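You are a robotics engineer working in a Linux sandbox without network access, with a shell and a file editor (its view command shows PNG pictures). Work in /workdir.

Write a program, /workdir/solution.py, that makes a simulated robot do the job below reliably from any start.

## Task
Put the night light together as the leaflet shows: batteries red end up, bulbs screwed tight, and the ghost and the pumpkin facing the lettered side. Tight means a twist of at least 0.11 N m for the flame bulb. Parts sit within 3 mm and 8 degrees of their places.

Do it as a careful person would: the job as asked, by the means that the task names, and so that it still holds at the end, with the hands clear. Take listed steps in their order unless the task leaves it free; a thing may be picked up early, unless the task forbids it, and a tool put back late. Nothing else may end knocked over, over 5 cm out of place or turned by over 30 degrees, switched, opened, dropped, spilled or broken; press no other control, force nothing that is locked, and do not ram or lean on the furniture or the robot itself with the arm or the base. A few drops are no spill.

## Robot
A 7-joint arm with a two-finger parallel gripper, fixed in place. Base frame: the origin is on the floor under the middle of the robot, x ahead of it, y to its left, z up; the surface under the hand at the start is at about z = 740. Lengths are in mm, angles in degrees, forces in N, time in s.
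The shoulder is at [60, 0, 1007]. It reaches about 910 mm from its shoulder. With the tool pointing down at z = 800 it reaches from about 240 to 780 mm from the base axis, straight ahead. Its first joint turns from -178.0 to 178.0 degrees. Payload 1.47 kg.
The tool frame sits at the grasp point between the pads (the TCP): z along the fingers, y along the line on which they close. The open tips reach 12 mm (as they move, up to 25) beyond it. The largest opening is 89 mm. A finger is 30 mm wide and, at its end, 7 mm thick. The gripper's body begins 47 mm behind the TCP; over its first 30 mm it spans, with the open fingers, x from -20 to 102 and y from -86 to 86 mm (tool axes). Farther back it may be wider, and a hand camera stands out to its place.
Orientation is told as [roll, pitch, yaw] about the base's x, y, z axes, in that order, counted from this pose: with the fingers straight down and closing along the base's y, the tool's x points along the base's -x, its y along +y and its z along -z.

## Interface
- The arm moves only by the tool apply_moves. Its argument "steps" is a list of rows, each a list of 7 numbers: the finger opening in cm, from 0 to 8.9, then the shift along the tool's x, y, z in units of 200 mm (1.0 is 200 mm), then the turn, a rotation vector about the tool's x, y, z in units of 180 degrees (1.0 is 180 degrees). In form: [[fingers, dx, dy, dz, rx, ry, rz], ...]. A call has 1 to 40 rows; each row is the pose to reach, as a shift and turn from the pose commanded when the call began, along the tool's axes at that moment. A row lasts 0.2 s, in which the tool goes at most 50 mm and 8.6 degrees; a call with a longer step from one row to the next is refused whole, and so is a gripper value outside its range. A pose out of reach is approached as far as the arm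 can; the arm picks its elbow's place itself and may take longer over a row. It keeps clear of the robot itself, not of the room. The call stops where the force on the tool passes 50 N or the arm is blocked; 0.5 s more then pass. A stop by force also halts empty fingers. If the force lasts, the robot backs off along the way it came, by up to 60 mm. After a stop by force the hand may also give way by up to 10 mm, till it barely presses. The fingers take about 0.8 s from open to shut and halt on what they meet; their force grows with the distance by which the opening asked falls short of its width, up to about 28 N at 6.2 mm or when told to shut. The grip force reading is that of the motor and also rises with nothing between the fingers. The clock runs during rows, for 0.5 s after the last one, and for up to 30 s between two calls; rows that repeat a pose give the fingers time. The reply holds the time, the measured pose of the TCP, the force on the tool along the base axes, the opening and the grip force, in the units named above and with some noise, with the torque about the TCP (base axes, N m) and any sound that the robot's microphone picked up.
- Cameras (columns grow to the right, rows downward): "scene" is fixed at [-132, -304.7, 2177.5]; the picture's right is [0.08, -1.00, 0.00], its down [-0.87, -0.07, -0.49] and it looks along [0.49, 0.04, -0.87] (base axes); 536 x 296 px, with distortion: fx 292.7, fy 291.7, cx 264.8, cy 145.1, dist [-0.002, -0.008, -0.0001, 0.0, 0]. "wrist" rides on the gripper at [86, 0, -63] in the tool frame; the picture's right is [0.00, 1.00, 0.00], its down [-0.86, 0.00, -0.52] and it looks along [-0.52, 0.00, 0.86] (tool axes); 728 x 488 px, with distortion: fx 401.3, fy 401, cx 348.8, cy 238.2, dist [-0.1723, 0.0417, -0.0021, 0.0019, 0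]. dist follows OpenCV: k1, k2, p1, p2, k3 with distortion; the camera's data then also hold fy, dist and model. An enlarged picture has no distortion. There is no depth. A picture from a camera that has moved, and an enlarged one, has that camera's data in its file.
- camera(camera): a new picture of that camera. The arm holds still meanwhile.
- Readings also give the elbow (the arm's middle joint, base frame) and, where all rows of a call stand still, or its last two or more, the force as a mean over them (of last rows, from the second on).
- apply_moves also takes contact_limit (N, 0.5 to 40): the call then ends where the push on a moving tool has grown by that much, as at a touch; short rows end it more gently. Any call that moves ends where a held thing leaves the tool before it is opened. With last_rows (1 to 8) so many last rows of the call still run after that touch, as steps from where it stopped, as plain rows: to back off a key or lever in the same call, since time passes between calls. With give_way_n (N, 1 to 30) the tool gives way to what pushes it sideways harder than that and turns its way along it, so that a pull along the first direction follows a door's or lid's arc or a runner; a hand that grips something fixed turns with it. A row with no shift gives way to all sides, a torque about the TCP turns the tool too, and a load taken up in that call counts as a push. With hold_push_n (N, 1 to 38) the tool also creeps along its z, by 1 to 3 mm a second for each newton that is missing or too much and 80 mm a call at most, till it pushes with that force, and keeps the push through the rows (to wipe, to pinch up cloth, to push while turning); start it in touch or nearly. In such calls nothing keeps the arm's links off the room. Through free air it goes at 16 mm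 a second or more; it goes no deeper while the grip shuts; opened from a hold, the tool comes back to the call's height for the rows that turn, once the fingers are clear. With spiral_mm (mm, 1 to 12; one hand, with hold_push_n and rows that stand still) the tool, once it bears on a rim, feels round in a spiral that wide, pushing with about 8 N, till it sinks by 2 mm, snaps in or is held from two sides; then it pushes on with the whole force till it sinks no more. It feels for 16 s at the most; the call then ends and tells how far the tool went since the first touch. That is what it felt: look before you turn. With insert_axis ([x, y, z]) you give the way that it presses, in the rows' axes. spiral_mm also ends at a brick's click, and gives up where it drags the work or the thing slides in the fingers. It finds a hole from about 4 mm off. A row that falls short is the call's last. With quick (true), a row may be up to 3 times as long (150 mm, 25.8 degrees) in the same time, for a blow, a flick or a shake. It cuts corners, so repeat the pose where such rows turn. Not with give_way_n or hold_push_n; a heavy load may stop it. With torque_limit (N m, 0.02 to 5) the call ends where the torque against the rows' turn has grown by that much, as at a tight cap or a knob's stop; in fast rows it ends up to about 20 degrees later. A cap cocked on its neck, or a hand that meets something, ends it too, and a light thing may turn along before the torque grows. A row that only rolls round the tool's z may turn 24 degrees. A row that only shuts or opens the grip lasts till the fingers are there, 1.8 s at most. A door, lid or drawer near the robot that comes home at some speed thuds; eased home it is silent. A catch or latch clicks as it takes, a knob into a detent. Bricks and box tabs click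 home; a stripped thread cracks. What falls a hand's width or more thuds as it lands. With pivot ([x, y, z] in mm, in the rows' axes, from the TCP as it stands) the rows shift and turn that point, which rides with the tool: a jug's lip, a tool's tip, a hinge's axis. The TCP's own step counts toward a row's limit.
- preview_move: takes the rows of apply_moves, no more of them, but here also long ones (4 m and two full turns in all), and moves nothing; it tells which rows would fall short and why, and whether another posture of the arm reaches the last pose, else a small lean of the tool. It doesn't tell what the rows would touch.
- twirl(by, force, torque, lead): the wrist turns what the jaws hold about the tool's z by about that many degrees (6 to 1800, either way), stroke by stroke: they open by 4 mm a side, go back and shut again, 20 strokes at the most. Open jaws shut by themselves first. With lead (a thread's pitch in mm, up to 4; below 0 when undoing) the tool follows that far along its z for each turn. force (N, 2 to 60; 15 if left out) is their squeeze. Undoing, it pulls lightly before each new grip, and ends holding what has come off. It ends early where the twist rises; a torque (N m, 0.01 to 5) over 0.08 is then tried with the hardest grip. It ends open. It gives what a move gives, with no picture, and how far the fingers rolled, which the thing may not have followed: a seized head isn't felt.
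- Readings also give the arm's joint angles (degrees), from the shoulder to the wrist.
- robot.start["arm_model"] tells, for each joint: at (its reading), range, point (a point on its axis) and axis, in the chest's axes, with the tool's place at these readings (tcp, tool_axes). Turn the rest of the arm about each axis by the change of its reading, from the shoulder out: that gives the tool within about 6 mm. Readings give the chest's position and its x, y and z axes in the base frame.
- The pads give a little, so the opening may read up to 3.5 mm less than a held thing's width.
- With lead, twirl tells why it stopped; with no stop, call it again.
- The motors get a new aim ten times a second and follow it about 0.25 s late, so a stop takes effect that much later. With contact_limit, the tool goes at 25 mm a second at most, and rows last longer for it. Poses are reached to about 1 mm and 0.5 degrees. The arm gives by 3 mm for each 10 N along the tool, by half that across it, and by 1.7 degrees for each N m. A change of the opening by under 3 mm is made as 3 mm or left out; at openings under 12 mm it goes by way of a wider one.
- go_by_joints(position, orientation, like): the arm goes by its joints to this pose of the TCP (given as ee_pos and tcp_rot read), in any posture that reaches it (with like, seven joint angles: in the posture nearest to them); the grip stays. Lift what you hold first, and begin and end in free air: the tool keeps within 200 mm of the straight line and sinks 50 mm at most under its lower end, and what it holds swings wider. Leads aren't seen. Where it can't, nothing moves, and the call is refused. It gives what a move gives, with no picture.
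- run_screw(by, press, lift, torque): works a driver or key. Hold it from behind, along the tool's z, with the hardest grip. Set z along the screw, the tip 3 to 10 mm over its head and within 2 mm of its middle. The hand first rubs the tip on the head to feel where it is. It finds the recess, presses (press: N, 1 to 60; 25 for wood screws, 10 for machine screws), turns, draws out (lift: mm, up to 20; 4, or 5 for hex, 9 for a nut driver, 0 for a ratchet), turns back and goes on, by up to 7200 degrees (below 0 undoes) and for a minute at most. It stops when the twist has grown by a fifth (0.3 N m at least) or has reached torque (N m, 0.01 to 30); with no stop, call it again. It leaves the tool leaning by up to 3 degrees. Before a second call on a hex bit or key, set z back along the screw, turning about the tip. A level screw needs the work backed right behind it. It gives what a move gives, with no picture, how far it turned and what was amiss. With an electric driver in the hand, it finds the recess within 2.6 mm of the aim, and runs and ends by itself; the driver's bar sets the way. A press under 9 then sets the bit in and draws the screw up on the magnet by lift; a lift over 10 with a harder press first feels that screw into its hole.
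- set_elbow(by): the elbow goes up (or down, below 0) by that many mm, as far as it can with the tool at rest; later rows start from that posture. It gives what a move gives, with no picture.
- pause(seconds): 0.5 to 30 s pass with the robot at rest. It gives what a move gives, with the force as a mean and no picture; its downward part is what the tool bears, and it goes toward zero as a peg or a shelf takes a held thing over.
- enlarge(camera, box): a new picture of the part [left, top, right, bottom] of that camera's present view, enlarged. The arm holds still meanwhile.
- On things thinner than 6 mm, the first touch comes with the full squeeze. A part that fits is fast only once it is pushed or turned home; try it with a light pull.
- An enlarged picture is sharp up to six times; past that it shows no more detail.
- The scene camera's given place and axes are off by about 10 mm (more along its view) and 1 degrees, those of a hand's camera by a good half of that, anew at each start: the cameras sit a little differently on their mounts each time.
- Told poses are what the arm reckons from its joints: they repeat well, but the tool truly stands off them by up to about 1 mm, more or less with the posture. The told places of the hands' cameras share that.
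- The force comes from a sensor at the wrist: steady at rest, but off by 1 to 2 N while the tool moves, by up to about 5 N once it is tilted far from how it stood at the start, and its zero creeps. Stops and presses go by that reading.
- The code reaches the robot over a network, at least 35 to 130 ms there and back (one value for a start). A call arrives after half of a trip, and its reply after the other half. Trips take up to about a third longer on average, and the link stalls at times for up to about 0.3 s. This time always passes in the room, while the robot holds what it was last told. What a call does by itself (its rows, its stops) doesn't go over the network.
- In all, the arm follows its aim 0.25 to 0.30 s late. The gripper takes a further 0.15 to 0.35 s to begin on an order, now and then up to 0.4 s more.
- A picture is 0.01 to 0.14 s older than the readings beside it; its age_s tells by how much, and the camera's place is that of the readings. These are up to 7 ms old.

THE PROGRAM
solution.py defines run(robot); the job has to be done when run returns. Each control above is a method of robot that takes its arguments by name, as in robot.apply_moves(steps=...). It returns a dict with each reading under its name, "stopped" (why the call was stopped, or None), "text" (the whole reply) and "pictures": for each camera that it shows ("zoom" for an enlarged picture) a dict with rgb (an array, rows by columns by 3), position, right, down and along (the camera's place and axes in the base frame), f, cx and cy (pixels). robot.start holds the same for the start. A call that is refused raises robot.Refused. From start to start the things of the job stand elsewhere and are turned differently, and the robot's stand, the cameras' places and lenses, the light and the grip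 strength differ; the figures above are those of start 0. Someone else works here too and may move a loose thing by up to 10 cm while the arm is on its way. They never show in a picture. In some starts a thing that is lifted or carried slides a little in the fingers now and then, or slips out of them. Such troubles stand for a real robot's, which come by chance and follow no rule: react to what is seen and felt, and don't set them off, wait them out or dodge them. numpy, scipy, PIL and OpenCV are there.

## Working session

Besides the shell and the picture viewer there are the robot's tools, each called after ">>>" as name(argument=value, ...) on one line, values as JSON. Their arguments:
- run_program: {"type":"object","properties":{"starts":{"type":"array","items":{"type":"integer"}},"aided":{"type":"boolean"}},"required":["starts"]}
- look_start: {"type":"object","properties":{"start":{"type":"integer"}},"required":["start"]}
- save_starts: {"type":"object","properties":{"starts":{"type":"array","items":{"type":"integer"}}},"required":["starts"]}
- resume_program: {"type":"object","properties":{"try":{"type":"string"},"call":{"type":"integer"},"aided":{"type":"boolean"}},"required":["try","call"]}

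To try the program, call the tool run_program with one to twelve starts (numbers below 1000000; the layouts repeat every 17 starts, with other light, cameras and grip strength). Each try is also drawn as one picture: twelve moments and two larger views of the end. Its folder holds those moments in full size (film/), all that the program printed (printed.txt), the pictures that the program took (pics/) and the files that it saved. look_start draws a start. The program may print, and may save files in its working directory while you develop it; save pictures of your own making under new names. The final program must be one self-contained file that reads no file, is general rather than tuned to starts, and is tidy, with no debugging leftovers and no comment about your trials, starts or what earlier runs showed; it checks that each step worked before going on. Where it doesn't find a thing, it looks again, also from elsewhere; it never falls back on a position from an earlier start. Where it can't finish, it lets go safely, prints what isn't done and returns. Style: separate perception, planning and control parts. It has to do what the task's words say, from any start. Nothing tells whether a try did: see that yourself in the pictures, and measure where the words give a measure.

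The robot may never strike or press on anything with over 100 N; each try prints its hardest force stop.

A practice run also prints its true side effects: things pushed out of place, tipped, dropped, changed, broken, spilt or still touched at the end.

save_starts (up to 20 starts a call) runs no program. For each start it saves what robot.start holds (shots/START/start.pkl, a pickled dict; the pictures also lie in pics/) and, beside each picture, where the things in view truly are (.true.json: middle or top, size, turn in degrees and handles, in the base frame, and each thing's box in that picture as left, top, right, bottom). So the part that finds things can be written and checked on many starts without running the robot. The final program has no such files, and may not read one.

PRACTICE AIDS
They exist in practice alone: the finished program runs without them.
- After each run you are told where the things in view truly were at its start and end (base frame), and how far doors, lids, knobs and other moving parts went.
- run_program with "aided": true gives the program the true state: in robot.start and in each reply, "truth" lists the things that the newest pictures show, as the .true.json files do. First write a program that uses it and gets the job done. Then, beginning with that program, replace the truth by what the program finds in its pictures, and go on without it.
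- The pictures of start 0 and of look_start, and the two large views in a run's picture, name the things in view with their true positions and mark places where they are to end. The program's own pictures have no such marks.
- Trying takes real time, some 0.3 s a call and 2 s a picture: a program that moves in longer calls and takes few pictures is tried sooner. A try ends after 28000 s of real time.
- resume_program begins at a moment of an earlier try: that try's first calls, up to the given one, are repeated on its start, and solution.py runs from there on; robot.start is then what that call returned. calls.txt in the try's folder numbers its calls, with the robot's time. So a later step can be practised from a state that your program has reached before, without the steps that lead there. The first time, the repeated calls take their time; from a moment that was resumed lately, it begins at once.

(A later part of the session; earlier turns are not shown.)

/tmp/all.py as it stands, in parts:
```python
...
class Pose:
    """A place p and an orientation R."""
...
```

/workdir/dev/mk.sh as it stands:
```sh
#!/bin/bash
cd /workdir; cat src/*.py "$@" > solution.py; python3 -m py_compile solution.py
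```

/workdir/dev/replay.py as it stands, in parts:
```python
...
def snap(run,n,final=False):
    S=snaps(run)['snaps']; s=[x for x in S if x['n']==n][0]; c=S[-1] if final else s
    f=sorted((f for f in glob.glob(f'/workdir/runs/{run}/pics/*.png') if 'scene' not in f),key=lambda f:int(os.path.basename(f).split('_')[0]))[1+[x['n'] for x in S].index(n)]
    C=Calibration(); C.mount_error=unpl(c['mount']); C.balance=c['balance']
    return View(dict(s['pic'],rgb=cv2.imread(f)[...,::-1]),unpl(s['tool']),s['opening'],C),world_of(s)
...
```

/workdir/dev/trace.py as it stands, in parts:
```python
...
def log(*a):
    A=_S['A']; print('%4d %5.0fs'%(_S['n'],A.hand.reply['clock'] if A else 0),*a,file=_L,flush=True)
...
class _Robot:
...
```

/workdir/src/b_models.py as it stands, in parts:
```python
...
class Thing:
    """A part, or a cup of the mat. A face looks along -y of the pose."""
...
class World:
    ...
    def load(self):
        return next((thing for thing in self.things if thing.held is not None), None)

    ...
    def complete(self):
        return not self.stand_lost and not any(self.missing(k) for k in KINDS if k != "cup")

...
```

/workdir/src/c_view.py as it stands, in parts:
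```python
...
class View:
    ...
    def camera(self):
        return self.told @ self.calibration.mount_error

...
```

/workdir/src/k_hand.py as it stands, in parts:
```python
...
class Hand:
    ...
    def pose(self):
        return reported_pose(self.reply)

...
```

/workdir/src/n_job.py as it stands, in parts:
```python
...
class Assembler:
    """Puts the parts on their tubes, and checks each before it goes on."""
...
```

```bash
cd /workdir; cut -c1-210 runs/028_start401/dev.log
```

```text
   2     5s  untwist [-52.3 -30.9   0.2 135.6   0.1  75.2 127.9] [-21.6 -31.2  -1.  138.   -0.9  40.    0.8]
   7    13s  untwist [ -6.6 -45.3  38.6 140.6  14.7  48.1  24. ] [ 35.3 -30.    5.7 134.4 -22.9  51.7  52.5]
  14    23s  untwist [ 28.4 -57.9 -56.7 131.1 -39.5  57.8 -12.2] [-43.7 -24.8  -5.7 129.7  26.1  54.5 -60.6]
  30    52s  calibrate 10 0.97 [-2.3 -3.9 -5.2] [-0.2  0.  -0.4] [ 546.4 -240.6  746. ] [0.2 6.3 0. ]
  30    52s  parts 10 [('collar', [-123.0, -72.0], 0), ('corn', [295.0, 46.0], 0), ('pumpkin', [161.0, -67.0], 1), ('collar', [-361.0, -4.0], 0), ('bulb', [74.0, -113.0], 89), ('ghost', [410.0, 29.0], 1), ('bul
  30    52s  face pumpkin False -79 err [-1.9 -1.1  0.7] tilt 1/0 yaw -79
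  30    52s  face ghost False -4 err [-2.7  0.5  0.9] tilt 1/0 yaw 144
  30    52s STEP collar 0 real 207 cpu 33
  30    52s GRASP collar 0 ('collar', 'fit', 'cost 1.3 skew 0 lean 0 pitch -0', array([445.9, 196.2, 754.5]))
  34    91s  relocate collar True 0.82 [-0.3 -0.2  0. ] err [-1.5  0.1 -0.5] tilt 0/0
  40   103s PRINT collar, left tube: the fingers missed the collar
  40   103s STEP collar 0 real 252 cpu 35
  40   103s GRASP collar 0 ('collar', 'fit', 'cost 1.3 skew 0 lean 0 pitch 0', array([445.5, 196.1, 754.5]))
  43   109s  relocate collar False 0.02 [0. 0. 0.] err [-3.5 85.1 -0.5] tilt 0/0
  47   116s  find_stand 2 0.99 (array([ 544.4, -241. ,  746.2]), np.float64(80.6))
  47   116s  parts 2 [('collar', [-275.0, -1.0], 0)] missing []
  47   116s PRINT collar, left tube: the collar wasn't where it had been seen
  47   116s STEP collar 0 real 266 cpu 38
  47   116s GRASP collar 0 ('collar', 'fit', 'cost 1.3 skew 0 lean 0 pitch 0', array([448.2, 110.1, 754.5]))
  50   126s  relocate collar True 0.81 [-0.5  0.3  0.1] err [-1.2 -0.6 -0.4] tilt 0/0
  54   134s  grip 32.7 27.4 [ 0.  -0.3  0.8] [  6.3   8.8   9.2 142.5  -2.9  29.2  83.5]
  58   142s  in_hand True 0.94 [ 1.2  0.9 -0.1] 0.5
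  58   142s  stand True 0.93 [2.2 0.1 0. ]
  60   143s  in_hand True 0.96 [-0.3  0.1 -0.1] 0.2
  60   143s  candle 0.96 [-0.2  0.1  0.3]
  63   145s   stop apply_moves stopped in row 23: the force on the tool changed by as much as was asked; the commanded po [0.5, 1.0, -0.9] 
  65   159s  lower True [ -0.1  -0.8 -62. ] [-0.8  2.5  0.5] [-21.4  30.6 -14.4 101.6   9.6  49.1  79.8]
  68   162s  candle 0.91 [-0.2 -0.2  0.4]
  68   162s  on_tube collar True 1.0 [ -0.7   0.1 -61. ] err [-2.1 -0.9  1.1] tilt 0/0
  68   162s STEP collar 2 real 350 cpu 41
  68   162s GRASP collar 2 ('collar', 'fit', 'cost 2.1 skew 0 lean 0 pitch 0', array([377.2, -42.1, 755.3]))
  71   170s  relocate collar True 0.85 [-0.1  0.2 -1. ] err [-0.9  0.1 -0.8] tilt 0/0
  75   178s  grip 31.2 22.4 [ 0.4 -0.2  0.3] [ -5.5  -4.2  -1.9 159.5  -1.8  24.8 113.4]
  79   184s  in_hand True 0.96 [-0.7 -0.3 -0.4] 0.8
  79   184s  stand True 0.96 [ 0.2  0.4 -0.4]
  81   185s  in_hand True 0.98 [ 0.6  0.5 -0.1] 0.1
  81   185s  candle 0.98 [-0.6 -0.3  0.2]
  85   197s  lower True [  0.7  -0.3 -62.2] [ 0.4  0.1 -0.7] [-12.2  21.7  -6.  114.9   2.7  43.7 122.5]
  88   200s  candle 0.92 [-0.4 -0.  -0.1]
  88   200s  on_tube collar True 0.97 [ -0.3   0.5 -60.9] err [-2.  -0.7  0.6] tilt 0/0
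  88   200s STEP collar 1 real 418 cpu 43
  88   200s GRASP collar 1 ('collar', 'fit', 'cost 2.3 skew 0 lean 0 pitch 0', array([336.1, 132.8, 754.8]))
  91   207s  relocate collar True 0.84 [ 0.2 -0.5 -0.1] err [-0.6 -0.6 -0.3] tilt 0/0
  95   215s  grip 32.4 26.7 [-0.5 -0.2  0.8] [ 11.6  -7.   15.  162.    3.8  25.1  93.2]
  98   222s  in_hand True 0.92 [ 0.4  1.3 -0.5] 0.7
  98   222s  stand True 0.81 [ 0.5 -0.1 -0.2]
 100   223s  in_hand True 0.95 [0.2 0.1 0.3] 0.1
 100   223s  candle 0.98 [-0.2 -0.2  0.6]
 104   234s   stop apply_moves stopped in row 4: the force on the tool changed by as much as was asked; the commanded pos [-0.1, 0.1, 0.0] 
 105   237s  lower True [ -0.   -0.  -62.1] [-0.3  0.2 -0.6] [-14.4  22.7 -12.8 109.1   5.9  48.8  93.2]
 108   240s  candle 0.95 [-0.1 -0.3  0.5]
 108   240s  on_tube collar True 0.98 [ -0.7   0.4 -60.8] err [-1.9 -0.6  1.1] tilt 0/0
 108   240s STEP battery 0 real 491 cpu 45
 108   240s GRASP battery 0 ('battery', 'fit', 'cost 0.1 skew 0 lean 0 pitch -0', array([376. , 189.9, 771.1]))
 112   252s  relocate battery True 0.68 [-0.6  0.6 -0.2] err [-1.4  0.5 -0.1] tilt 0/0
 116   261s  grip 13.5 28.1 [-0.  -0.2 -0.3] [ 20.2  -1.2  10.7 149.1   1.9  32.4   2.2]
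 120   268s  in_hand True 0.83 [-0.8  0.9  0.2] 0.6
 120   268s  stand True 0.77 [-0.3 -0.1 -0.2]
 122   269s  in_hand True 0.99 [ 0.9  0.1 -0.7] 0.3
 122   269s  candle 0.88 [-0.4  0.8 -1.8]
 125   276s  lower True [  0.1  -0.8 -28.5] [-0.2 -0.3 -0.4] [-16.1  25.3 -20.7 100.8  11.2  55.   -0.5]
 128   279s  candle 0.95 [-0.5  0.4 -1.2]
 128   279s  on_tube battery True 0.95 [  0.1  -0.1 -43. ] err [-2.1  0.1  0.1] tilt 0/0
 128   279s STEP battery 2 real 557 cpu 48
 128   279s GRASP battery 2 ('battery', 'fit', 'cost 0.1 skew 0 lean 0 pitch -0', array([570.1, -14.7, 771. ]))
 131   287s  relocate battery True 0.78 [ 0.2 -0.4 -0.1] err [-0.5 -0.8 -0.1] tilt 0/0
 135   296s  grip 13.5 21.3 [-0.1 -0.2  0.3] [ -0.3  20.9  -1.3 118.5   0.4  40.7 -43.9]
 139   300s  in_hand True 1.0 [ 0.5 -0.2 -0.3] 0.2
 139   300s  stand True 0.84 [ 0.1 -0.7  0.8]
 141   301s  in_hand True 1.0 [-0.5 -0.3  1.1] 0.2
 141   301s  candle 0.9 [-0.   0.5  1.1]
 144   309s  lower True [  0.1   0.2 -33.6] [ 0.2  0.1 -0.6] [ -9.6  16.   -9.1 112.6   3.1  51.6 -39.3]
 147   312s  candle 0.87 [0.2 0.2 1.6]
 147   312s  on_tube battery True 0.87 [  0.1  -0.1 -43. ] err [-1.6 -1.8  2.2] tilt 0/0
 147   312s STEP battery 1 real 605 cpu 50
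 147   312s GRASP battery 1 ('battery', 'fit', 'cost 0.1 skew 0 lean 1 pitch 0', array([528.2, 260.1, 771. ]))
 150   319s  relocate battery True 0.82 [-0.9 -0.  48.6] err [-2.2 -1.2 -1.4] tilt 178/0
 150   319s GRASP battery 1 ('battery', 'PARK', 'cost 10.1 skew 0 lean 2 pitch 180', array([526.8, 259.8, 769.6]))
 153   348s  relocate battery True 0.76 [ -3.5  -2.3 -49.5] err [-2.9 -1.6 -1. ] tilt 5/0
 153   348s GRASP battery 1 ('battery', 'fit', 'cost 0.1 skew 0 lean 5 pitch -0', array([526.1, 259.4, 770. ]))
 156   352s  relocate battery True 0.86 [ 0.5  0.  -0.2] err [-2.8 -1.8 -1.1] tilt 4/0
 160   360s  grip 14.1 20.5 [-0.5 -0.5 -0.3] [ 21.8  27.5   8.2 108.   -5.6  49.   -1.4]
 163   366s  in_hand True 0.97 [ 3.5  0.6 -0.7] 4.4
 163   366s  stand True 0.78 [ 0.4  0.1 -0.5]
 165   368s  in_hand True 0.92 [0.2 0.5 0.8] 0.8
 165   368s  candle 0.81 [-0.5 -0.  -1.7]
 168   374s  lower True [  0.2  -0.1 -28.7] [ 0.   0.  -0.6] [-11.5  20.3 -16.7 101.9   6.2  62.1  -1.5]
 171   378s  candle 0.96 [-1.5  0.3 -2.3]
 171   378s  on_tube battery True 0.96 [  0.2  -0.1 -43. ] err [-2.6 -0.5 -0.4] tilt 0/0
 171   378s STEP bulb 0 real 700 cpu 76
 171   378s GRASP bulb 0 ('bulb', 'fit', 'cost 2.9 skew 0 lean 49 pitch 40', array([ 333.4, -424.3,  762.4]))
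 174   388s  relocate bulb True 0.96 [ 1.7 -1.2  0.4] err [-0.9  0.5  0.4] tilt 90/90
 178   397s  grip 30.9 27.9 [ 0.1 -0.5  0.2] [ -62.3   40.   -14.2  101.4   54.4   77.2 -146.6]
 183   407s  in_hand True 0.94 [1.  1.1 0.6] 1.6
 183   407s  stand True 0.67 [1.4 0.5 1.3]
 185   408s  in_hand True 0.98 [-0.9  0.6  0.8] 1.6
 185   408s  candle 0.76 [-0.1  0.2 -0.2]
 188   410s   stop apply_moves stopped in row 11: the force on the tool changed by as much as was asked; the commanded po [0.3, -0.5, -0.6] 
 189   414s  lower True [-0.2 -0.1 -6.4] [ 0.4 -0.5 -0.6] [-31.6  43.7 -26.   79.   50.8  89.9  44.4]
 194   423s  candle 0.84 [-0.9 -0.7 -1.8]
 194   423s  on_tube bulb True 0.96 [-0.3 -1.1 -4. ] err [-1.2 -1.5  0.3] tilt 0/0
 198   496s  twirl False 1090.0 [ 0.5  0.2 -5.9]
 199   496s   stop twirl the twist at the wrist rose to the torque asked for [0.1, 0.1, -0.5] 
 199   520s  twirl True 47.0 [ 0.  -0.2  0.5]
 202   522s  candle 0.76 [-0.4  0.  -0.9]
 202   522s  on_tube bulb True 0.95 [-0.4 -1.3 -9. ] err [-1.4 -0.7  0.4] tilt 0/0
 204   524s  candle 0.82 [-1.6 -0.9 -0.1]
 204   524s  on_tube bulb True 0.92 [ 0.2 -2.2 -9. ] err [-2.1 -0.9  0.3] tilt 0/0
 204   524s PRINT bulb, left tube: the bulb isn't screwed home
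 204   524s STEP bulb 0 real 985 cpu 79
 207   528s  candle 0.88 [ 2.2 -0.1  2.8]
 207   528s  on_tube bulb True 0.94 [  0.5  -0.9 -11.3] err [-1.2 -0.8  0.8] tilt 0/0
 211   534s   stop twirl the twist at the wrist rose to the torque asked for [0.0, 0.2, -0.6] 
 211   547s  twirl True 1.0 [0.8 1.2 0.8]
 215   552s  candle 0.88 [ 0.  -0.5  1.1]
 215   552s  on_tube bulb True 0.93 [  0.7  -0.8 -11.9] err [-1.1 -0.9  1.4] tilt 0/0
 215   552s STEP bulb 2 real 1026 cpu 80
 215   552s GRASP bulb 2 ('bulb', 'fit', 'cost 3.6 skew 0 lean 29 pitch 60', array([ 336.6, -239.1,  762.2]))
 218   561s  relocate bulb True 1.0 [ 2.  -2.1  0.3] err [-1.4 -0.2  0.5] tilt 89/90
 222   570s  grip 30.3 26.8 [ 1.   0.2 -0.1] [ -33.1    5.9  -17.1  148.4   58.2   36.9 -133. ]
 226   580s  in_hand True 0.87 [ 1.  -0.6  3.1] 0.6
 226   580s  stand True 0.78 [ 0.1 -0.4 -0.2]
 228   582s  in_hand True 0.88 [-0.6  0.   0. ] 0.4
 228   582s  candle 0.78 [-1.  -0.7  0.2]
 231   584s   stop apply_moves stopped in row 12: the force on the tool changed by as much as was asked; the commanded po [-1.0, 2.8, 0.4] 
 232   588s  lower True [ 1.7 -0.1 -6.3] [0.9 2.8 0.1] [  3.2  48.4  -0.7  74.8 -41.8 101.  -40.3]
 237   597s  candle 0.93 [-0.1  1.1  0.5]
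 237   597s  on_tube bulb True 0.96 [ 0.2 -0.6 -6.6] err [-0.3 -1.2  0.4] tilt 0/0
 241   603s   stop twirl the twist at the wrist rose to the torque asked for [0.2, 0.3, -0.4] 
 241   677s  twirl True 1039.0 [-0.1  0.  -5.6]
 244   679s  candle 0.87 [-0.5  0.2  0.4]
 244   679s  on_tube bulb True 0.9 [ -0.1  -0.1 -12.7] err [-1.6 -1.3  0.7] tilt 0/0
 244   679s STEP bulb 1 real 1263 cpu 83
 244   679s GRASP bulb 1 ('bulb', 'PARK', 'cost 3.9 skew 0 lean 13 pitch -90', array([ 413.7, -576.4,  762.9]))
 247   689s  relocate bulb True 0.98 [ 3.4 -1.7  0.1] err [-1.8 -1.1  0.3] tilt 91/90
 251   698s  grip 30.9 27.7 [ 0.  -0.5 -0.1] [-44.9  47.  -20.7  84.   35.1  48.   17.7]
 256   711s  in_hand True 0.95 [-1.6 -0.5  1.5] 0.4
 259   714s   stop apply_moves stopped in row 11: the force on the tool changed by as much as was asked; the commanded po [0.0, 0.3, -0.2] 
 262   721s GRASP bulb 1 ('bulb', 'fit', 'cost 2.9 skew 0 lean 50 pitch 40', array([ 339.5, -485.1,  761.8]))
 266   734s  untwist [ -3.6  40.3 -49.   90.4 -19.5  73.8 110. ] [-30.9   2.1  -5.9 103.3 -44.4  97.2 117. ]
 269   740s  relocate bulb True 0.93 [5.5 3.8 8.3] err [-1.2 -1.2  0.8] tilt 110/110
 269   740s GRASP bulb 1 ('bulb', 'fit', 'cost 5.2 skew 0 lean 50 pitch 60', array([ 342.8, -481.2,  759.8]))
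 272   748s  relocate bulb True 0.86 [-0.2 -0.   0.2] err [-1.3 -1.3  1. ] tilt 110/110
 276   756s  grip 30.9 27.5 [0.5 0.4 0.4] [-38.8  43.3  -5.1  95.6 -49.   67.6 135.6]
 281   766s  in_hand True 0.91 [-2.   0.2  0.1] 1.7
 281   766s  stand True 0.82 [ 1.2  1.2 -1.2]
 283   767s  in_hand True 0.92 [-0.2  0.2  0.2] 0.1
 283   767s  candle 0.88 [ 1.4  0.5 -0.5]
 286   769s   stop apply_moves stopped in row 12: the force on the tool changed by as much as was asked; the commanded po [0.7, -0.3, -0.4] 
 288   773s   stop apply_moves stopped in row 4: the force on the tool changed by as much as was asked; the commanded pos [-2.6, -0.5, -1.4] 
 290   777s  lower False [ 0.1 -0.4 20.6] [ 0.7 -0.3 -0.6] [-61.1   8.1  19.4 130.9  84.8  46.7  50.7]
 293   780s  in_hand True 0.88 [ 0.2  0.1 -0. ] 0.3
 293   780s  stand True 0.74 [ 0.2  0.2 -0.5]
 295   782s  in_hand True 0.92 [0.3 0.  0.1] 0.1
 295   782s  candle 0.86 [ 1.9  0.6 -0.1]
 298   784s   stop apply_moves stopped in row 11: the force on the tool changed by as much as was asked; the commanded po [0.4, -1.1, -2.3] 
 299   788s  lower True [ 0.2  0.6 -6.4] [ 0.  -1.5 -3. ] [-59.3  11.3  17.8 131.   87.   45.5  46.9]
 305   798s  candle 0.97 [-1.1 -1.4  1.3]
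 305   798s  on_tube bulb True 0.95 [ 0.4 -0.1 -6.5] err [-1.1 -1.2  0.7] tilt 0/0
 309   870s  twirl False 1050.0 [ 0.4  1.  -3.9]
 310   870s   stop twirl the twist at the wrist rose to the torque asked for [0.2, 0.3, -0.4] 
 310   893s  twirl True 10.0 [ 0.2 -0.1 -0.2]
 313   895s  candle 0.91 [0.2 0.1 0.1]
 313   895s  on_tube bulb True 0.96 [  0.4  -0.1 -12.5] err [-0.9 -1.1  0.8] tilt 0/0
 313   895s STEP ghost 0 real 1639 cpu 90
 316   905s  relocate ghost True 1.0 [ 0.1 -2.6  0.6] err [-1.7 -1.7  1.6] tilt 0/0 yaw 144
 316   905s  face ghost False 166 err [-1.7 -1.7  1.6] tilt 0/0 yaw -50
 320   918s  relocate ghost True 1.0 [1.1 2.5 0.7] err [-0.5  1.2  2.3] tilt 1/0 yaw -50
 320   918s  face ghost True 52 err [-0.5  1.2  2.3] tilt 1/0 yaw 2
 320   918s GRASP ghost 0 ('ghost', 'fit', 'cost 1.1 skew 0 lean 10 pitch 10', array([ 479.5, -573.8,  778.3]))
 325   934s  untwist [-37.5  49.5 -38.2  54.7  36.3  77.  124.7] [-55.4  -6.1  -1.1 104.9   6.3  73.4 136. ]
 328   943s  relocate ghost True 0.98 [-1.7 -0.6 -0.9] err [-2.7  0.4  1.4] tilt 1/0 yaw 2
 332   952s  grip 45.6 27.5 [0.1 0.1 0.5] [-55.8  54.9  -0.2  67.9   9.4  49.7 132.2]
 338   971s  untwist [-58.7  27.8  37.3  84.6 -25.4  78.9 -51.8] [-35.1  -2.    5.3  97.7  -8.7  88.4 -63.8]
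 341   974s  in_hand True 0.31 [-2.3 -0.1  1.2] 0.0
 341   974s  face ghost True -14 err [-2.2 -0.3 -1.8] tilt 0/2 yaw -5
 341   974s  stand True 0.85 [-0.2 -4.5 -0.6]
 344   977s  in_hand True 0.52 [ 0.1 -0.1  0.2] 0.0
 344   977s  face ghost True 0 err [-1.9 -0.4 -2.5] tilt 1/3 yaw -5
 344   977s  stand True 0.88 [ 0.1  0.1 -0.2]
 346   979s  in_hand True 0.45 [ 1.1 -0.  -1. ] 0.0
 346   979s  face ghost True 1 err [-1.   0.1 -0.9] tilt 0/2 yaw -4
 346   979s  candle 0.91 [0.3 0.4 0.3]
 349   987s  lower True [ 0.2  1.  11.7] [ 0.3  0.3 -0.6] [-29.9  25.8  -0.8  95.  -11.   62.  -72.3]
 352   990s  candle 0.9 [0.1 0.3 1. ]
 352   990s  on_tube ghost True 0.96 [ 0.6  0.3 11.7] err [-0.8  0.7  1.1] tilt 0/0 yaw -1
 352   990s  face ghost True 0 err [-0.8  0.7  1.1] tilt 0/0 yaw -1
 352   990s STEP corn 2 real 1744 cpu 94
 352   990s GRASP corn 2 ('corn', 'fit', 'cost 0.2 skew 0 lean 0 pitch -0', array([ 495.7, -460.2,  778.7]))
 356  1005s  relocate corn True 0.96 [ 0.2 -3.6 -0.9] err [-1.  -1.   0.8] tilt 0/0
 360  1014s  grip 45.9 21.6 [0.7 0.4 1. ] [-32.7  47.5 -18.9  82.5  17.2  53.2  33.6]
 364  1020s  in_hand True 0.92 [-1.7  0.5  0.4] 0.1
 364  1020s  stand True 0.75 [-1.  -0.5 -1.1]
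 366  1021s  in_hand True 0.96 [0.1 0.1 0.1] 0.1
 366  1021s  candle 0.88 [-0.1 -0.1  0.1]
 369  1029s  lower True [-0.2  0.  12.1] [0.1 0.3 0.1] [ -8.8  15.2 -10.5 111.6   3.2  53.1  32.2]
 372  1032s  candle 0.89 [-0.  -0.5  1.1]
 372  1032s  on_tube corn True 0.96 [-0.2 -0.1 11.8] err [-1.3 -1.1  1.2] tilt 0/0
 372  1032s STEP pumpkin 1 real 1800 cpu 96
 376  1042s  relocate pumpkin True 0.81 [ 0.4 -3.2 -0.3] err [-1.7 -0.5  0.3] tilt 0/0 yaw -79
 376  1042s  face pumpkin False 82 err [-1.7 -0.5  0.3] tilt 0/0 yaw 3
 379  1050s  relocate pumpkin True 0.83 [-0.7  0.2  0.3] err [-2.1 -0.5  0.7] tilt 0/0 yaw 3
 379  1050s  face pumpkin True -3 err [-2.1 -0.5  0.7] tilt 0/0 yaw 0
 379  1050s GRASP pumpkin 1 ('pumpkin', 'fit', 'cost 0.3 skew 0 lean 0 pitch 0', array([ 381.9, -329.5,  774.7]))
 382  1058s  relocate pumpkin True 0.82 [ 0.5 -0.1 -0.5] err [-1.7 -0.6  0.1] tilt 0/0 yaw 0
 386  1066s  grip 53.7 27.7 [-0.5  0.2 -0.3] [-24.3  18.1 -21.  130.3  11.6  33.4  31.3]
 390  1074s  in_hand True 0.48 [-0.7  0.6 -0.1] 0.0
 390  1074s  face pumpkin True -1 err [-0.8 -1.1  0.2] tilt 0/1 yaw -1
 390  1074s  stand True 0.76 [ 0.3  0.4 -1.5]
 392  1077s  in_hand True 0.64 [-1.9 -0.   0.5] 0.0
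 392  1077s  face pumpkin True 0 err [-2.4 -0.2 -0.4] tilt 0/0 yaw -1
 392  1077s  candle 0.92 [0.4 0.5 0.5]
 395  1085s  lower True [ 0.1  0.8 11.5] [0.3 0.3 0. ] [-15.8  17.6 -12.3 103.2   4.1  60.  -27. ]
 398  1088s  candle 0.86 [0.4 0.4 1.5]
 398  1088s  on_tube pumpkin True 0.85 [-0.3 -0.4 11.3] err [-0.9 -1.2  0.7] tilt 1/0 yaw -0
 398  1088s  face pumpkin True 0 err [-0.9 -1.2  0.7] tilt 1/0 yaw -0
 398  1088s STEP ghost 0 real 1864 cpu 100
 400  1091s  candle 0.77 [-0.1 -0.1  0.1]
 400  1091s  on_tube ghost True 1.0 [-0.4 -0.4 11.7] err [-0.4 -0.8  1.3] tilt 0/0 yaw -1
 400  1091s  face ghost True 2 err [-0.4 -0.8  1.3] tilt 0/0 yaw 1
 400  1091s STEP corn 2 real 1867 cpu 100
 402  1093s  candle 0.85 [-0.3 -0.3  0.3]
 402  1093s  on_tube corn True 0.99 [-0.4  0.4 11.6] err [-1.6 -0.6  1.4] tilt 1/0
 402  1093s STEP pumpkin 1 real 1870 cpu 101
 404  1095s  candle 0.77 [ 0.2  0.2 -0. ]
 404  1095s  on_tube pumpkin True 0.86 [-0.  -0.2 11.3] err [-1.1 -1.3  1. ] tilt 1/0 yaw -0
 404  1095s  face pumpkin True 0 err [-1.1 -1.3  1. ] tilt 1/0 yaw -0
 405  1098s PRINT The night light is put together.
 405  1098s END real 1874 peak MB 287
```

```bash
cd /workdir; sed -n 311,343p runs/028_start401/calls.txt | cut -c1-260; ls runs/028_start401/pics | awk -F_ '$1>=305 && $1<=345' | grep png
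```

```text
311 894.0 s apply_moves
312 895.4 s apply_moves
313 895.5 s enlarge
314 899.8 s apply_moves
315 904.6 s apply_moves
316 904.7 s enlarge
317 911.2 s apply_moves
318 914.8 s apply_moves
319 918.3 s apply_moves
320 918.4 s enlarge
321 922.9 s apply_moves
322 926.4 s apply_moves
323 929.2 s apply_moves
324 931.6 s apply_moves
325 933.5 s go_by_joints
326 936.8 s apply_moves
327 942.7 s apply_moves
328 942.8 s camera
329 943.8 s apply_moves
330 947.6 s apply_moves
331 949.4 s apply_moves
332 951.5 s apply_moves
333 952.9 s apply_moves
334 959.8 s apply_moves
335 965.5 s apply_moves
336 967.7 s apply_moves
337 969.7 s apply_moves
338 971.3 s go_by_joints
339 973.4 s apply_moves
340 974.3 s apply_moves
341 974.4 s camera
342 976.5 s apply_moves
343 977.3 s apply_moves
307_wrist.png
310_wrist.png
320_wrist.png
322_zoom.png
332_wrist.png
334_zoom.png
345_zoom.png
```

```bash
cd /workdir; cat dev/replay.py; cat dev/drops.py; cat src/g_plan.py; ls runs/028_start401/pics | head -20; ls runs/028_start401/film
```

```text
exec(open('/workdir/dev/tools.py').read())
def unpl(x):
    if isinstance(x,tuple) and x and isinstance(x[0],str) and x[0]=='P': return Pose(x[1],x[2])
    if isinstance(x,tuple) and x and isinstance(x[0],str) and x[0]=='T':
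        t=Thing(x[1]['kind'],None); t.__dict__.update({k:unpl(v) for k,v in x[1].items()}); return t
    if isinstance(x,list): return [unpl(v) for v in x]
    return x
_C={}
def snaps(run):
    if run not in _C: _C[run]=pickle.load(open(glob.glob(f'/workdir/runs/{run}/snap.pkl')[0],'rb'))
    return _C[run]
def world_of(s):
    W=World(); W.__dict__.update({k:unpl(v) for k,v in s['world'].items()}); return W
def snap(run,n,final=False):
    S=snaps(run)['snaps']; s=[x for x in S if x['n']==n][0]; c=S[-1] if final else s
    f=sorted((f for f in glob.glob(f'/workdir/runs/{run}/pics/*.png') if 'scene' not in f),key=lambda f:int(os.path.basename(f).split('_')[0]))[1+[x['n'] for x in S].index(n)]
    C=Calibration(); C.mount_error=unpl(c['mount']); C.balance=c['balance']
    return View(dict(s['pic'],rgb=cv2.imread(f)[...,::-1]),unpl(s['tool']),s['opening'],C),world_of(s)
def planner(run,W):
    st=snaps(run)['start']; m=ArmModel(st); v=snap(run,snaps(run)['snaps'][0]['n'])[0]
    return Planner(m,W,v.tool.inverse()@v.told)
def label(im,t): cv2.putText(im,str(t),(5,25),0,.8,(255,255,0),2); return im

# ---- development: deliberate drops, and a shifted belief about the stand ----
_RNG=[None]; _DROPPED=[]
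_take=Assembler.take
def _dtake(self,grasp):
    if _RNG[0] is None: _RNG[0]=np.random.default_rng(int(abs(self.hand.robot.start['ee_pos'][1])*10))
    g=_RNG[0]; r=_take(self,grasp); k=grasp.thing.kind
    if r and k not in _DROPPED and grasp.fitting:
        _DROPPED.append(k)
        h=g.uniform(0,110); log('DROP',k,round(50+h))
        self.mover.shift(h*UP+1e-3)
        asked=self.hand.asked_opening; self.hand.asked_opening=min(asked+25,89)
        d=level(g.uniform(0,360))*8+10*UP
        self.hand.send([self.hand.pose.shifted(i*d) for i in range(1,5)])
        self.hand.asked_opening=asked
        self.mover._watch_load('dropped')
    elif r and grasp.fitting and g.random()<.12:
        W=self.world; old=W.stand; W.move_stand(old.turned(turn(UP,g.uniform(-20,20)),old.p).shifted(level(g.uniform(0,360))*g.uniform(20,90))); log('SHIFT stand belief',W.stand.p-old.p)
    return r
Assembler.take=_dtake
CORNERS = grid_points([0, 0.5, 1], [0, 1], [0, 1])


def hand_points(opening):
    low, high = hand_boxes(opening)
    return (low[:, None] + CORNERS * (high - low)[:, None]).reshape(-1, 3)


def hand_gap(tool, opening, cloud, most=40.0):
    """The distance from the hand to the nearest of these points, up to a limit."""
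    points, (lows, highs) = tool.local(cloud), hand_boxes(opening)
    points = points[np.all((points > lows.min(0) - most) & (points < highs.max(0) + most), axis=1)]
    for low, high in zip(lows, highs):
        close = points[np.all((points > low - most) & (points < high + most), axis=1)]
        if len(close):
            most = min(most, box_distance(close, low, high).min())
    return most


def by_cost(costs):
    """The indices of the finite costs, cheapest first."""
    return np.argsort(costs)[:np.isfinite(costs).sum()]


def approach(tool):
    """The way by which the hand comes to a grasp and leaves it."""
    return unit(UP - 1.5 * tool.axis)


class Router:
    """Finds viewpoints and ways that the arm reaches and that touch nothing."""

    def __init__(self, model, world, mount):
        self.model, self.world, self.mount = model, world, mount

    def floor_gap(self, tool, opening):
        points = tool(hand_points(opening))
        return (points[:, 2] - self.world.support(points, slack=4.0)).min()

    def arm_gap(self, joints, cloud):
        """The room that the wrist and the forearm have."""
        points = self.model.forward(joints[None])[2][0]
        balls = np.vstack([np.linspace(points[3], points[5], 8),
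                           np.linspace(points[5], points[6], 4)])
        tall = cloud[cloud[:, 2] > balls[:, 2].min() - 100][::3]
        nearest = np.linalg.norm(tall[:, None] - balls, axis=2).min() if len(tall) else np.inf
        return min(nearest, balls[:, 2].min() - MAT_Z) - 60

    def ceiling(self):
        """The height above which the hand passes over the stand and all parts."""
        if self.world.stand is None:
            return DESK_Z + LEAFLET_TOP[2] + 20
        tops = [pose(shape.cloud)[:, 2].max() for shape, pose in self.world.solids()]
        return max(tops + [MAT_Z + TUBE_TOPS[1, 2]]) + 15

    def _overhead(self, pose, points, ceiling):
        """This pose, raised over the ceiling and drawn back from the leaflet."""
        pose = pose.shifted(max(0.0, ceiling - pose(points)[:, 2].min()) * UP)
        leaflet = self.world.leaflet
        if leaflet is not None:
            x, y, z = leaflet.local(pose(points)).T
            beside = (np.abs(x) < LEAFLET_HALF_WIDTH + 60) & (z < LEAFLET_TOP[2] + 40)
            if beside.any():
                excess = (y - z * LEAFLET_TOP[1] / LEAFLET_TOP[2])[beside].max() + 35
                pose = pose.shifted(-max(0.0, excess) * leaflet.R[:, 1])
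        return pose

    def within_reach(self, pose):
        inward = unit((self.model.shoulder - pose.p) * [1, 1, 0])
        options = [pose.shifted(d * inward) for d in (0, 15, 30, 50, 75, 105, 140, -30, -60)]
        Q, strain = self.model.solve(options)
        best = np.argmin(np.where(np.isfinite(strain), np.arange(len(options)), 99))
        return options[best], Q[best]

    def aloft(self, pose):
        """This orientation, high over the leaflet and near the robot, with its joint angles."""
        outward = (pose.p - 150 * pose.axis - self.model.shoulder) * [1, 1, 0]
        wrist = self.model.shoulder + unit(outward) * np.clip(np.linalg.norm(outward), 360, 460)
        place = [*(wrist + 150 * pose.axis)[:2], DESK_Z + LEAFLET_TOP[2] + 90]
        return self.within_reach(Pose(place, pose.R))

    def route(self, start, joints, goal, opening, load):
        """Waypoints up, over everything, to above the goal, and the joint angles there."""
        points, ceiling = np.vstack([hand_points(opening), load]), self.ceiling()
        first, q_first = self.within_reach(self._overhead(start, points, ceiling))
        last, q_last = self.within_reach(self._overhead(goal, points, ceiling))
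        roll = self.model.solve([goal])[0][0, 6]
        q_first[6] = joints[6] + wrap(q_first[6] - joints[6])
        q_last[6] = roll + wrap(q_last[6] - roll)
        count = 1 + int(max(np.linalg.norm(last.p - first.p) / 34,
                            np.abs(q_last - q_first).max() / 7))
        t = np.arange(1, count + 1)[:, None] / count
        frames = self.model.forward(q_first + t * (q_last - q_first))[1]
        way = [self._overhead(Pose(p, R), points, ceiling)
               for p, R in zip(first.p + t * (last.p - first.p), frames)]
        return [first] + way[:-1] + [last], q_last

    def tool_for_view(self, target, azimuth, elevation, distance, roll=0.0):
        """The tool pose from which the camera looks at the target toward this azimuth."""
        along = turn(level(azimuth + 90), elevation) @ level(azimuth)
        right = turn(along, roll) @ level(azimuth + 90)
        camera = Pose(target - distance * along, np.array([right, np.cross(along, right), along]).T)
        return camera @ self.mount.inverse()

    def best_free(self, tools, costs, joints, room=20.0):
        """The cheapest of these tool poses that is in reach and in free air, or None."""
        Q, strain = self.model.solve(tools)
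        total = np.asarray(costs) + strain + np.abs(Q[:, 6] - joints[6]) / 400
        cloud = self.world.obstacles()
        lowest = self.ceiling() - MAT_Z if self.world.stand is None else 50
        for i in by_cost(total):
            if min(hand_gap(tools[i], WIDE_OPEN, cloud), self.arm_gap(Q[i], cloud),
                   self.floor_gap(tools[i], WIDE_OPEN) - lowest) > room:
                return tools[i]
        return None

    def overview(self, target, joints, height=430.0):
        """A pose from which the camera looks about straight down on the target."""
        outward = heading(target - self.model.shoulder)
        facing = outward if self.world.mat is None else heading(self.world.mat.R[:, 1])
        options = [(elevation, less, twist) for elevation in (88, 78, 68, 58)
                   for less in (0, 50, 100) for twist in (0, 25, -25, 50, -50)]
        tools = [self.tool_for_view(target, outward, elevation, height - less,
                                    180 + twist + wrap(outward - facing))
                 for elevation, less, twist in options]
        return self.best_free(tools, [(90 - elevation) / 20 + less / 60 + abs(twist) / 25
                                      for elevation, less, twist in options], joints)

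    def close_view(self, target, joints, azimuth=None, elevation=50.0, distance=210.0):
        """A pose for a near look at the target, toward about this azimuth if one is given."""
        outward = heading(target - self.model.shoulder)
        options = [(az, el, roll) for el in (elevation, elevation + 12, elevation + 24)
                   for az in (np.arange(0, 360, 30) + outward + 15 if azimuth is None
                              else azimuth + np.array([0, 15, -15, 30, -30, 45, -45]))
                   for roll in (0, 35, -35, 80, -80, 180)]
        tools = [self.tool_for_view(target, az, el, distance, roll) for az, el, roll in options]
        costs = [(0 if azimuth is None else abs(az - azimuth) / 20) + (el - elevation) / 12
                 + (angle_between(tool.axis, -UP) / 45) ** 2
                 for (az, el, _), tool in zip(options, tools)]
        return self.best_free(tools, costs, joints)

    def calibration_views(self, joints):
        """Poses about the stand that differ in roll, lean and height."""
        middle = self.world.stand([0, 0, 110])
        outward = heading(middle - self.model.shoulder)
        for roll, lean, height, back in ((35, 0, 150, 40), (110, 0, 110, 0), (180, 25, 190, 20),
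                                         (250, 0, 110, 0), (290, 20, 140, 0)):
            tools = [Pose(middle + height * UP - (back + more) * level(outward),
                          turn(UP, outward + roll + twist) @ turn(EY, lean) @ TOOL_DOWN)
                     for more in (0, 30, 60, 120) for twist in (0, 15, -15)]
            tool = self.best_free(tools, np.arange(len(tools)) / 10, joints, room=30.0)
            if tool is not None:
                yield tool


000_scene.json
000_scene.png
000_wrist.json
000_wrist.png
005_wrist.json
005_wrist.png
011_wrist.json
011_wrist.png
013_wrist.json
013_wrist.png
019_wrist.json
019_wrist.png
023_wrist.json
023_wrist.png
027_wrist.json
027_wrist.png
030_wrist.json
030_wrist.png
032_wrist.json
032_wrist.png
00_0s.png
01_27s.png
02_85s.png
03_123s.png
04_159s.png
05_207s.png
06_261s.png
07_344s.png
08_496s.png
09_715s.png
10_918s.png
11_1098s.png
```

```bash
cd /workdir; cat > dev/resume.py <<'EOF'

# ---- development: go on from a saved state ----
RUN,AT='028_start401',313
def unpl(x):
    if isinstance(x,tuple) and x and isinstance(x[0],str) and x[0]=='P': return Pose(x[1],x[2])
    if isinstance(x,tuple) and x and isinstance(x[0],str) and x[0]=='T':
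        t=Thing(x[1]['kind'],None); t.__dict__.update({k:unpl(v) for k,v in x[1].items()}); return t
    if isinstance(x,list): return [unpl(v) for v in x]
    return x
def run(robot):
    D=pickle.load(open(f'/workdir/runs/{RUN}/snap.pkl','rb')); s=[x for x in D['states'] if x['n']==AT][0]
    now=robot.start; R=_Robot(robot); _S['n']=AT
    import json
    pic=dict(json.load(open(f'/workdir/runs/{RUN}/pics/000_wrist.json')),rgb=cv2.imread(f'/workdir/runs/{RUN}/pics/000_wrist.png')[...,::-1].copy())
    R.start=dict(D['start'],pictures={'wrist':pic})
    A=Assembler(R); A.hand.reply=now; A.hand.asked_opening=s['asked']
    A.hand.calibration.mount_error=unpl(s['mount']); A.hand.calibration.balance=s['balance']
    A.world.__dict__.update({k:unpl(v) for k,v in s['world'].items()})
    send=A.hand.send
    def where(tag):
        T=robot.camera(camera='scene')['truth']
        log('   ',tag,A.hand.pose.p,A.hand.joints,A.hand.force,A.hand.reply.get('elbow'),[(x['name'],np.round(x['centre'],1).tolist(),x['yaw']) for x in T if x['name'] in('lamp board','ghost shade') or 'stand' in x['name'] or 'light' in x['name']])
    def send2(poses,**o):
        r=send(poses,**o); where('rows %d'%len(poses)); return r
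    A.hand.send=send2
    gbj=A.hand.go_by_joints
    def gbj2(*a): r=gbj(*a); where('joints'); return r
    A.hand.go_by_joints=gbj2
    where('begin')
    A.complete('ghost',0)
EOF
cat runs/028_start401/pics/000_wrist.json | head -c 900; dev/mk.sh dev/trace.py dev/resume.py
```

```text
{"position": [170.7, -253.7, 1089.6], "right": [-0.0011, 1.0, -0.0014], "down": [0.8565, 0.0017, 0.5161], "along": [0.5161, -0.0006, -0.8565], "f": 401.3, "cx": 348.8, "cy": 238.2, "fy": 401.0, "dist": [-0.1723, 0.0417, -0.0021, 0.0019, 0], "model": "radial", "age_s": 0.03}
```

>>> resume_program(try="028_start401", call=313, aided=true)

```text
start 401: the program ran to its end; ended at 990 s after 67 calls; force stops 0; side effects: none; picture: runs/029_start401/film.png
truly, at the start (base frame, mm): candle stand middle [548.0, -240.0, 809.0], turned 82.0 degrees; drip collar middle [378.0, -41.0, 755.0], turned 62.0 degrees; battery middle [571.0, -14.0, 771.0], turned 82.0 degrees; drip collar middle [447.0, 196.0, 755.0], turned -157.0 degrees; battery middle [377.0, 191.0, 771.0], turned 44.0 degrees; drip collar middle [337.0, 133.0, 755.0], turned 101.0 degrees; battery middle [529.0, 261.0, 771.0], turned 11.0 degrees; ghost shade middle [481.0, -575.0, 776.0], turned -148.0 degrees; pumpkin shade middle [384.0, -325.0, 774.0], turned 0.0 degrees; candy corn shade middle [498.0, -460.0, 777.0], turned -16.0 degrees; flame bulb middle [338.0, -239.0, 761.0], turned -148.0 degrees; flame bulb middle [416.0, -577.0, 761.0], turned -99.0 degrees; flame bulb middle [335.0, -424.0, 761.0], turned -140.0 degrees; lamp board middle [452.0, -165.0, 751.0], turned -90.0 degrees
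truly, at the end (base frame, mm): candle stand middle [547.0, -240.0, 809.0], turned 82.0 degrees; drip collar middle [558.0, -161.0, 795.0], turned 38.0 degrees; drip collar middle [536.0, -320.0, 795.0], turned 157.0 degrees; drip collar middle [547.0, -241.0, 820.0], turned 49.0 degrees; ghost shade middle [536.0, -319.0, 890.0], turned 83.0 degrees; pumpkin shade middle [384.0, -326.0, 774.0], turned 0.0 degrees; candy corn shade middle [498.0, -460.0, 777.0], turned -16.0 degrees; flame bulb middle [558.0, -161.0, 866.0], turned 43.0 degrees; flame bulb middle [547.0, -240.0, 891.0], turned 167.0 degrees; flame bulb middle [536.0, -319.0, 866.0], turned -177.0 degrees; lamp board middle [452.0, -165.0, 751.0], turned -90.0 degrees; night light leaflet middle [771.0, -168.0, 873.0], turned -98.0 degrees
```

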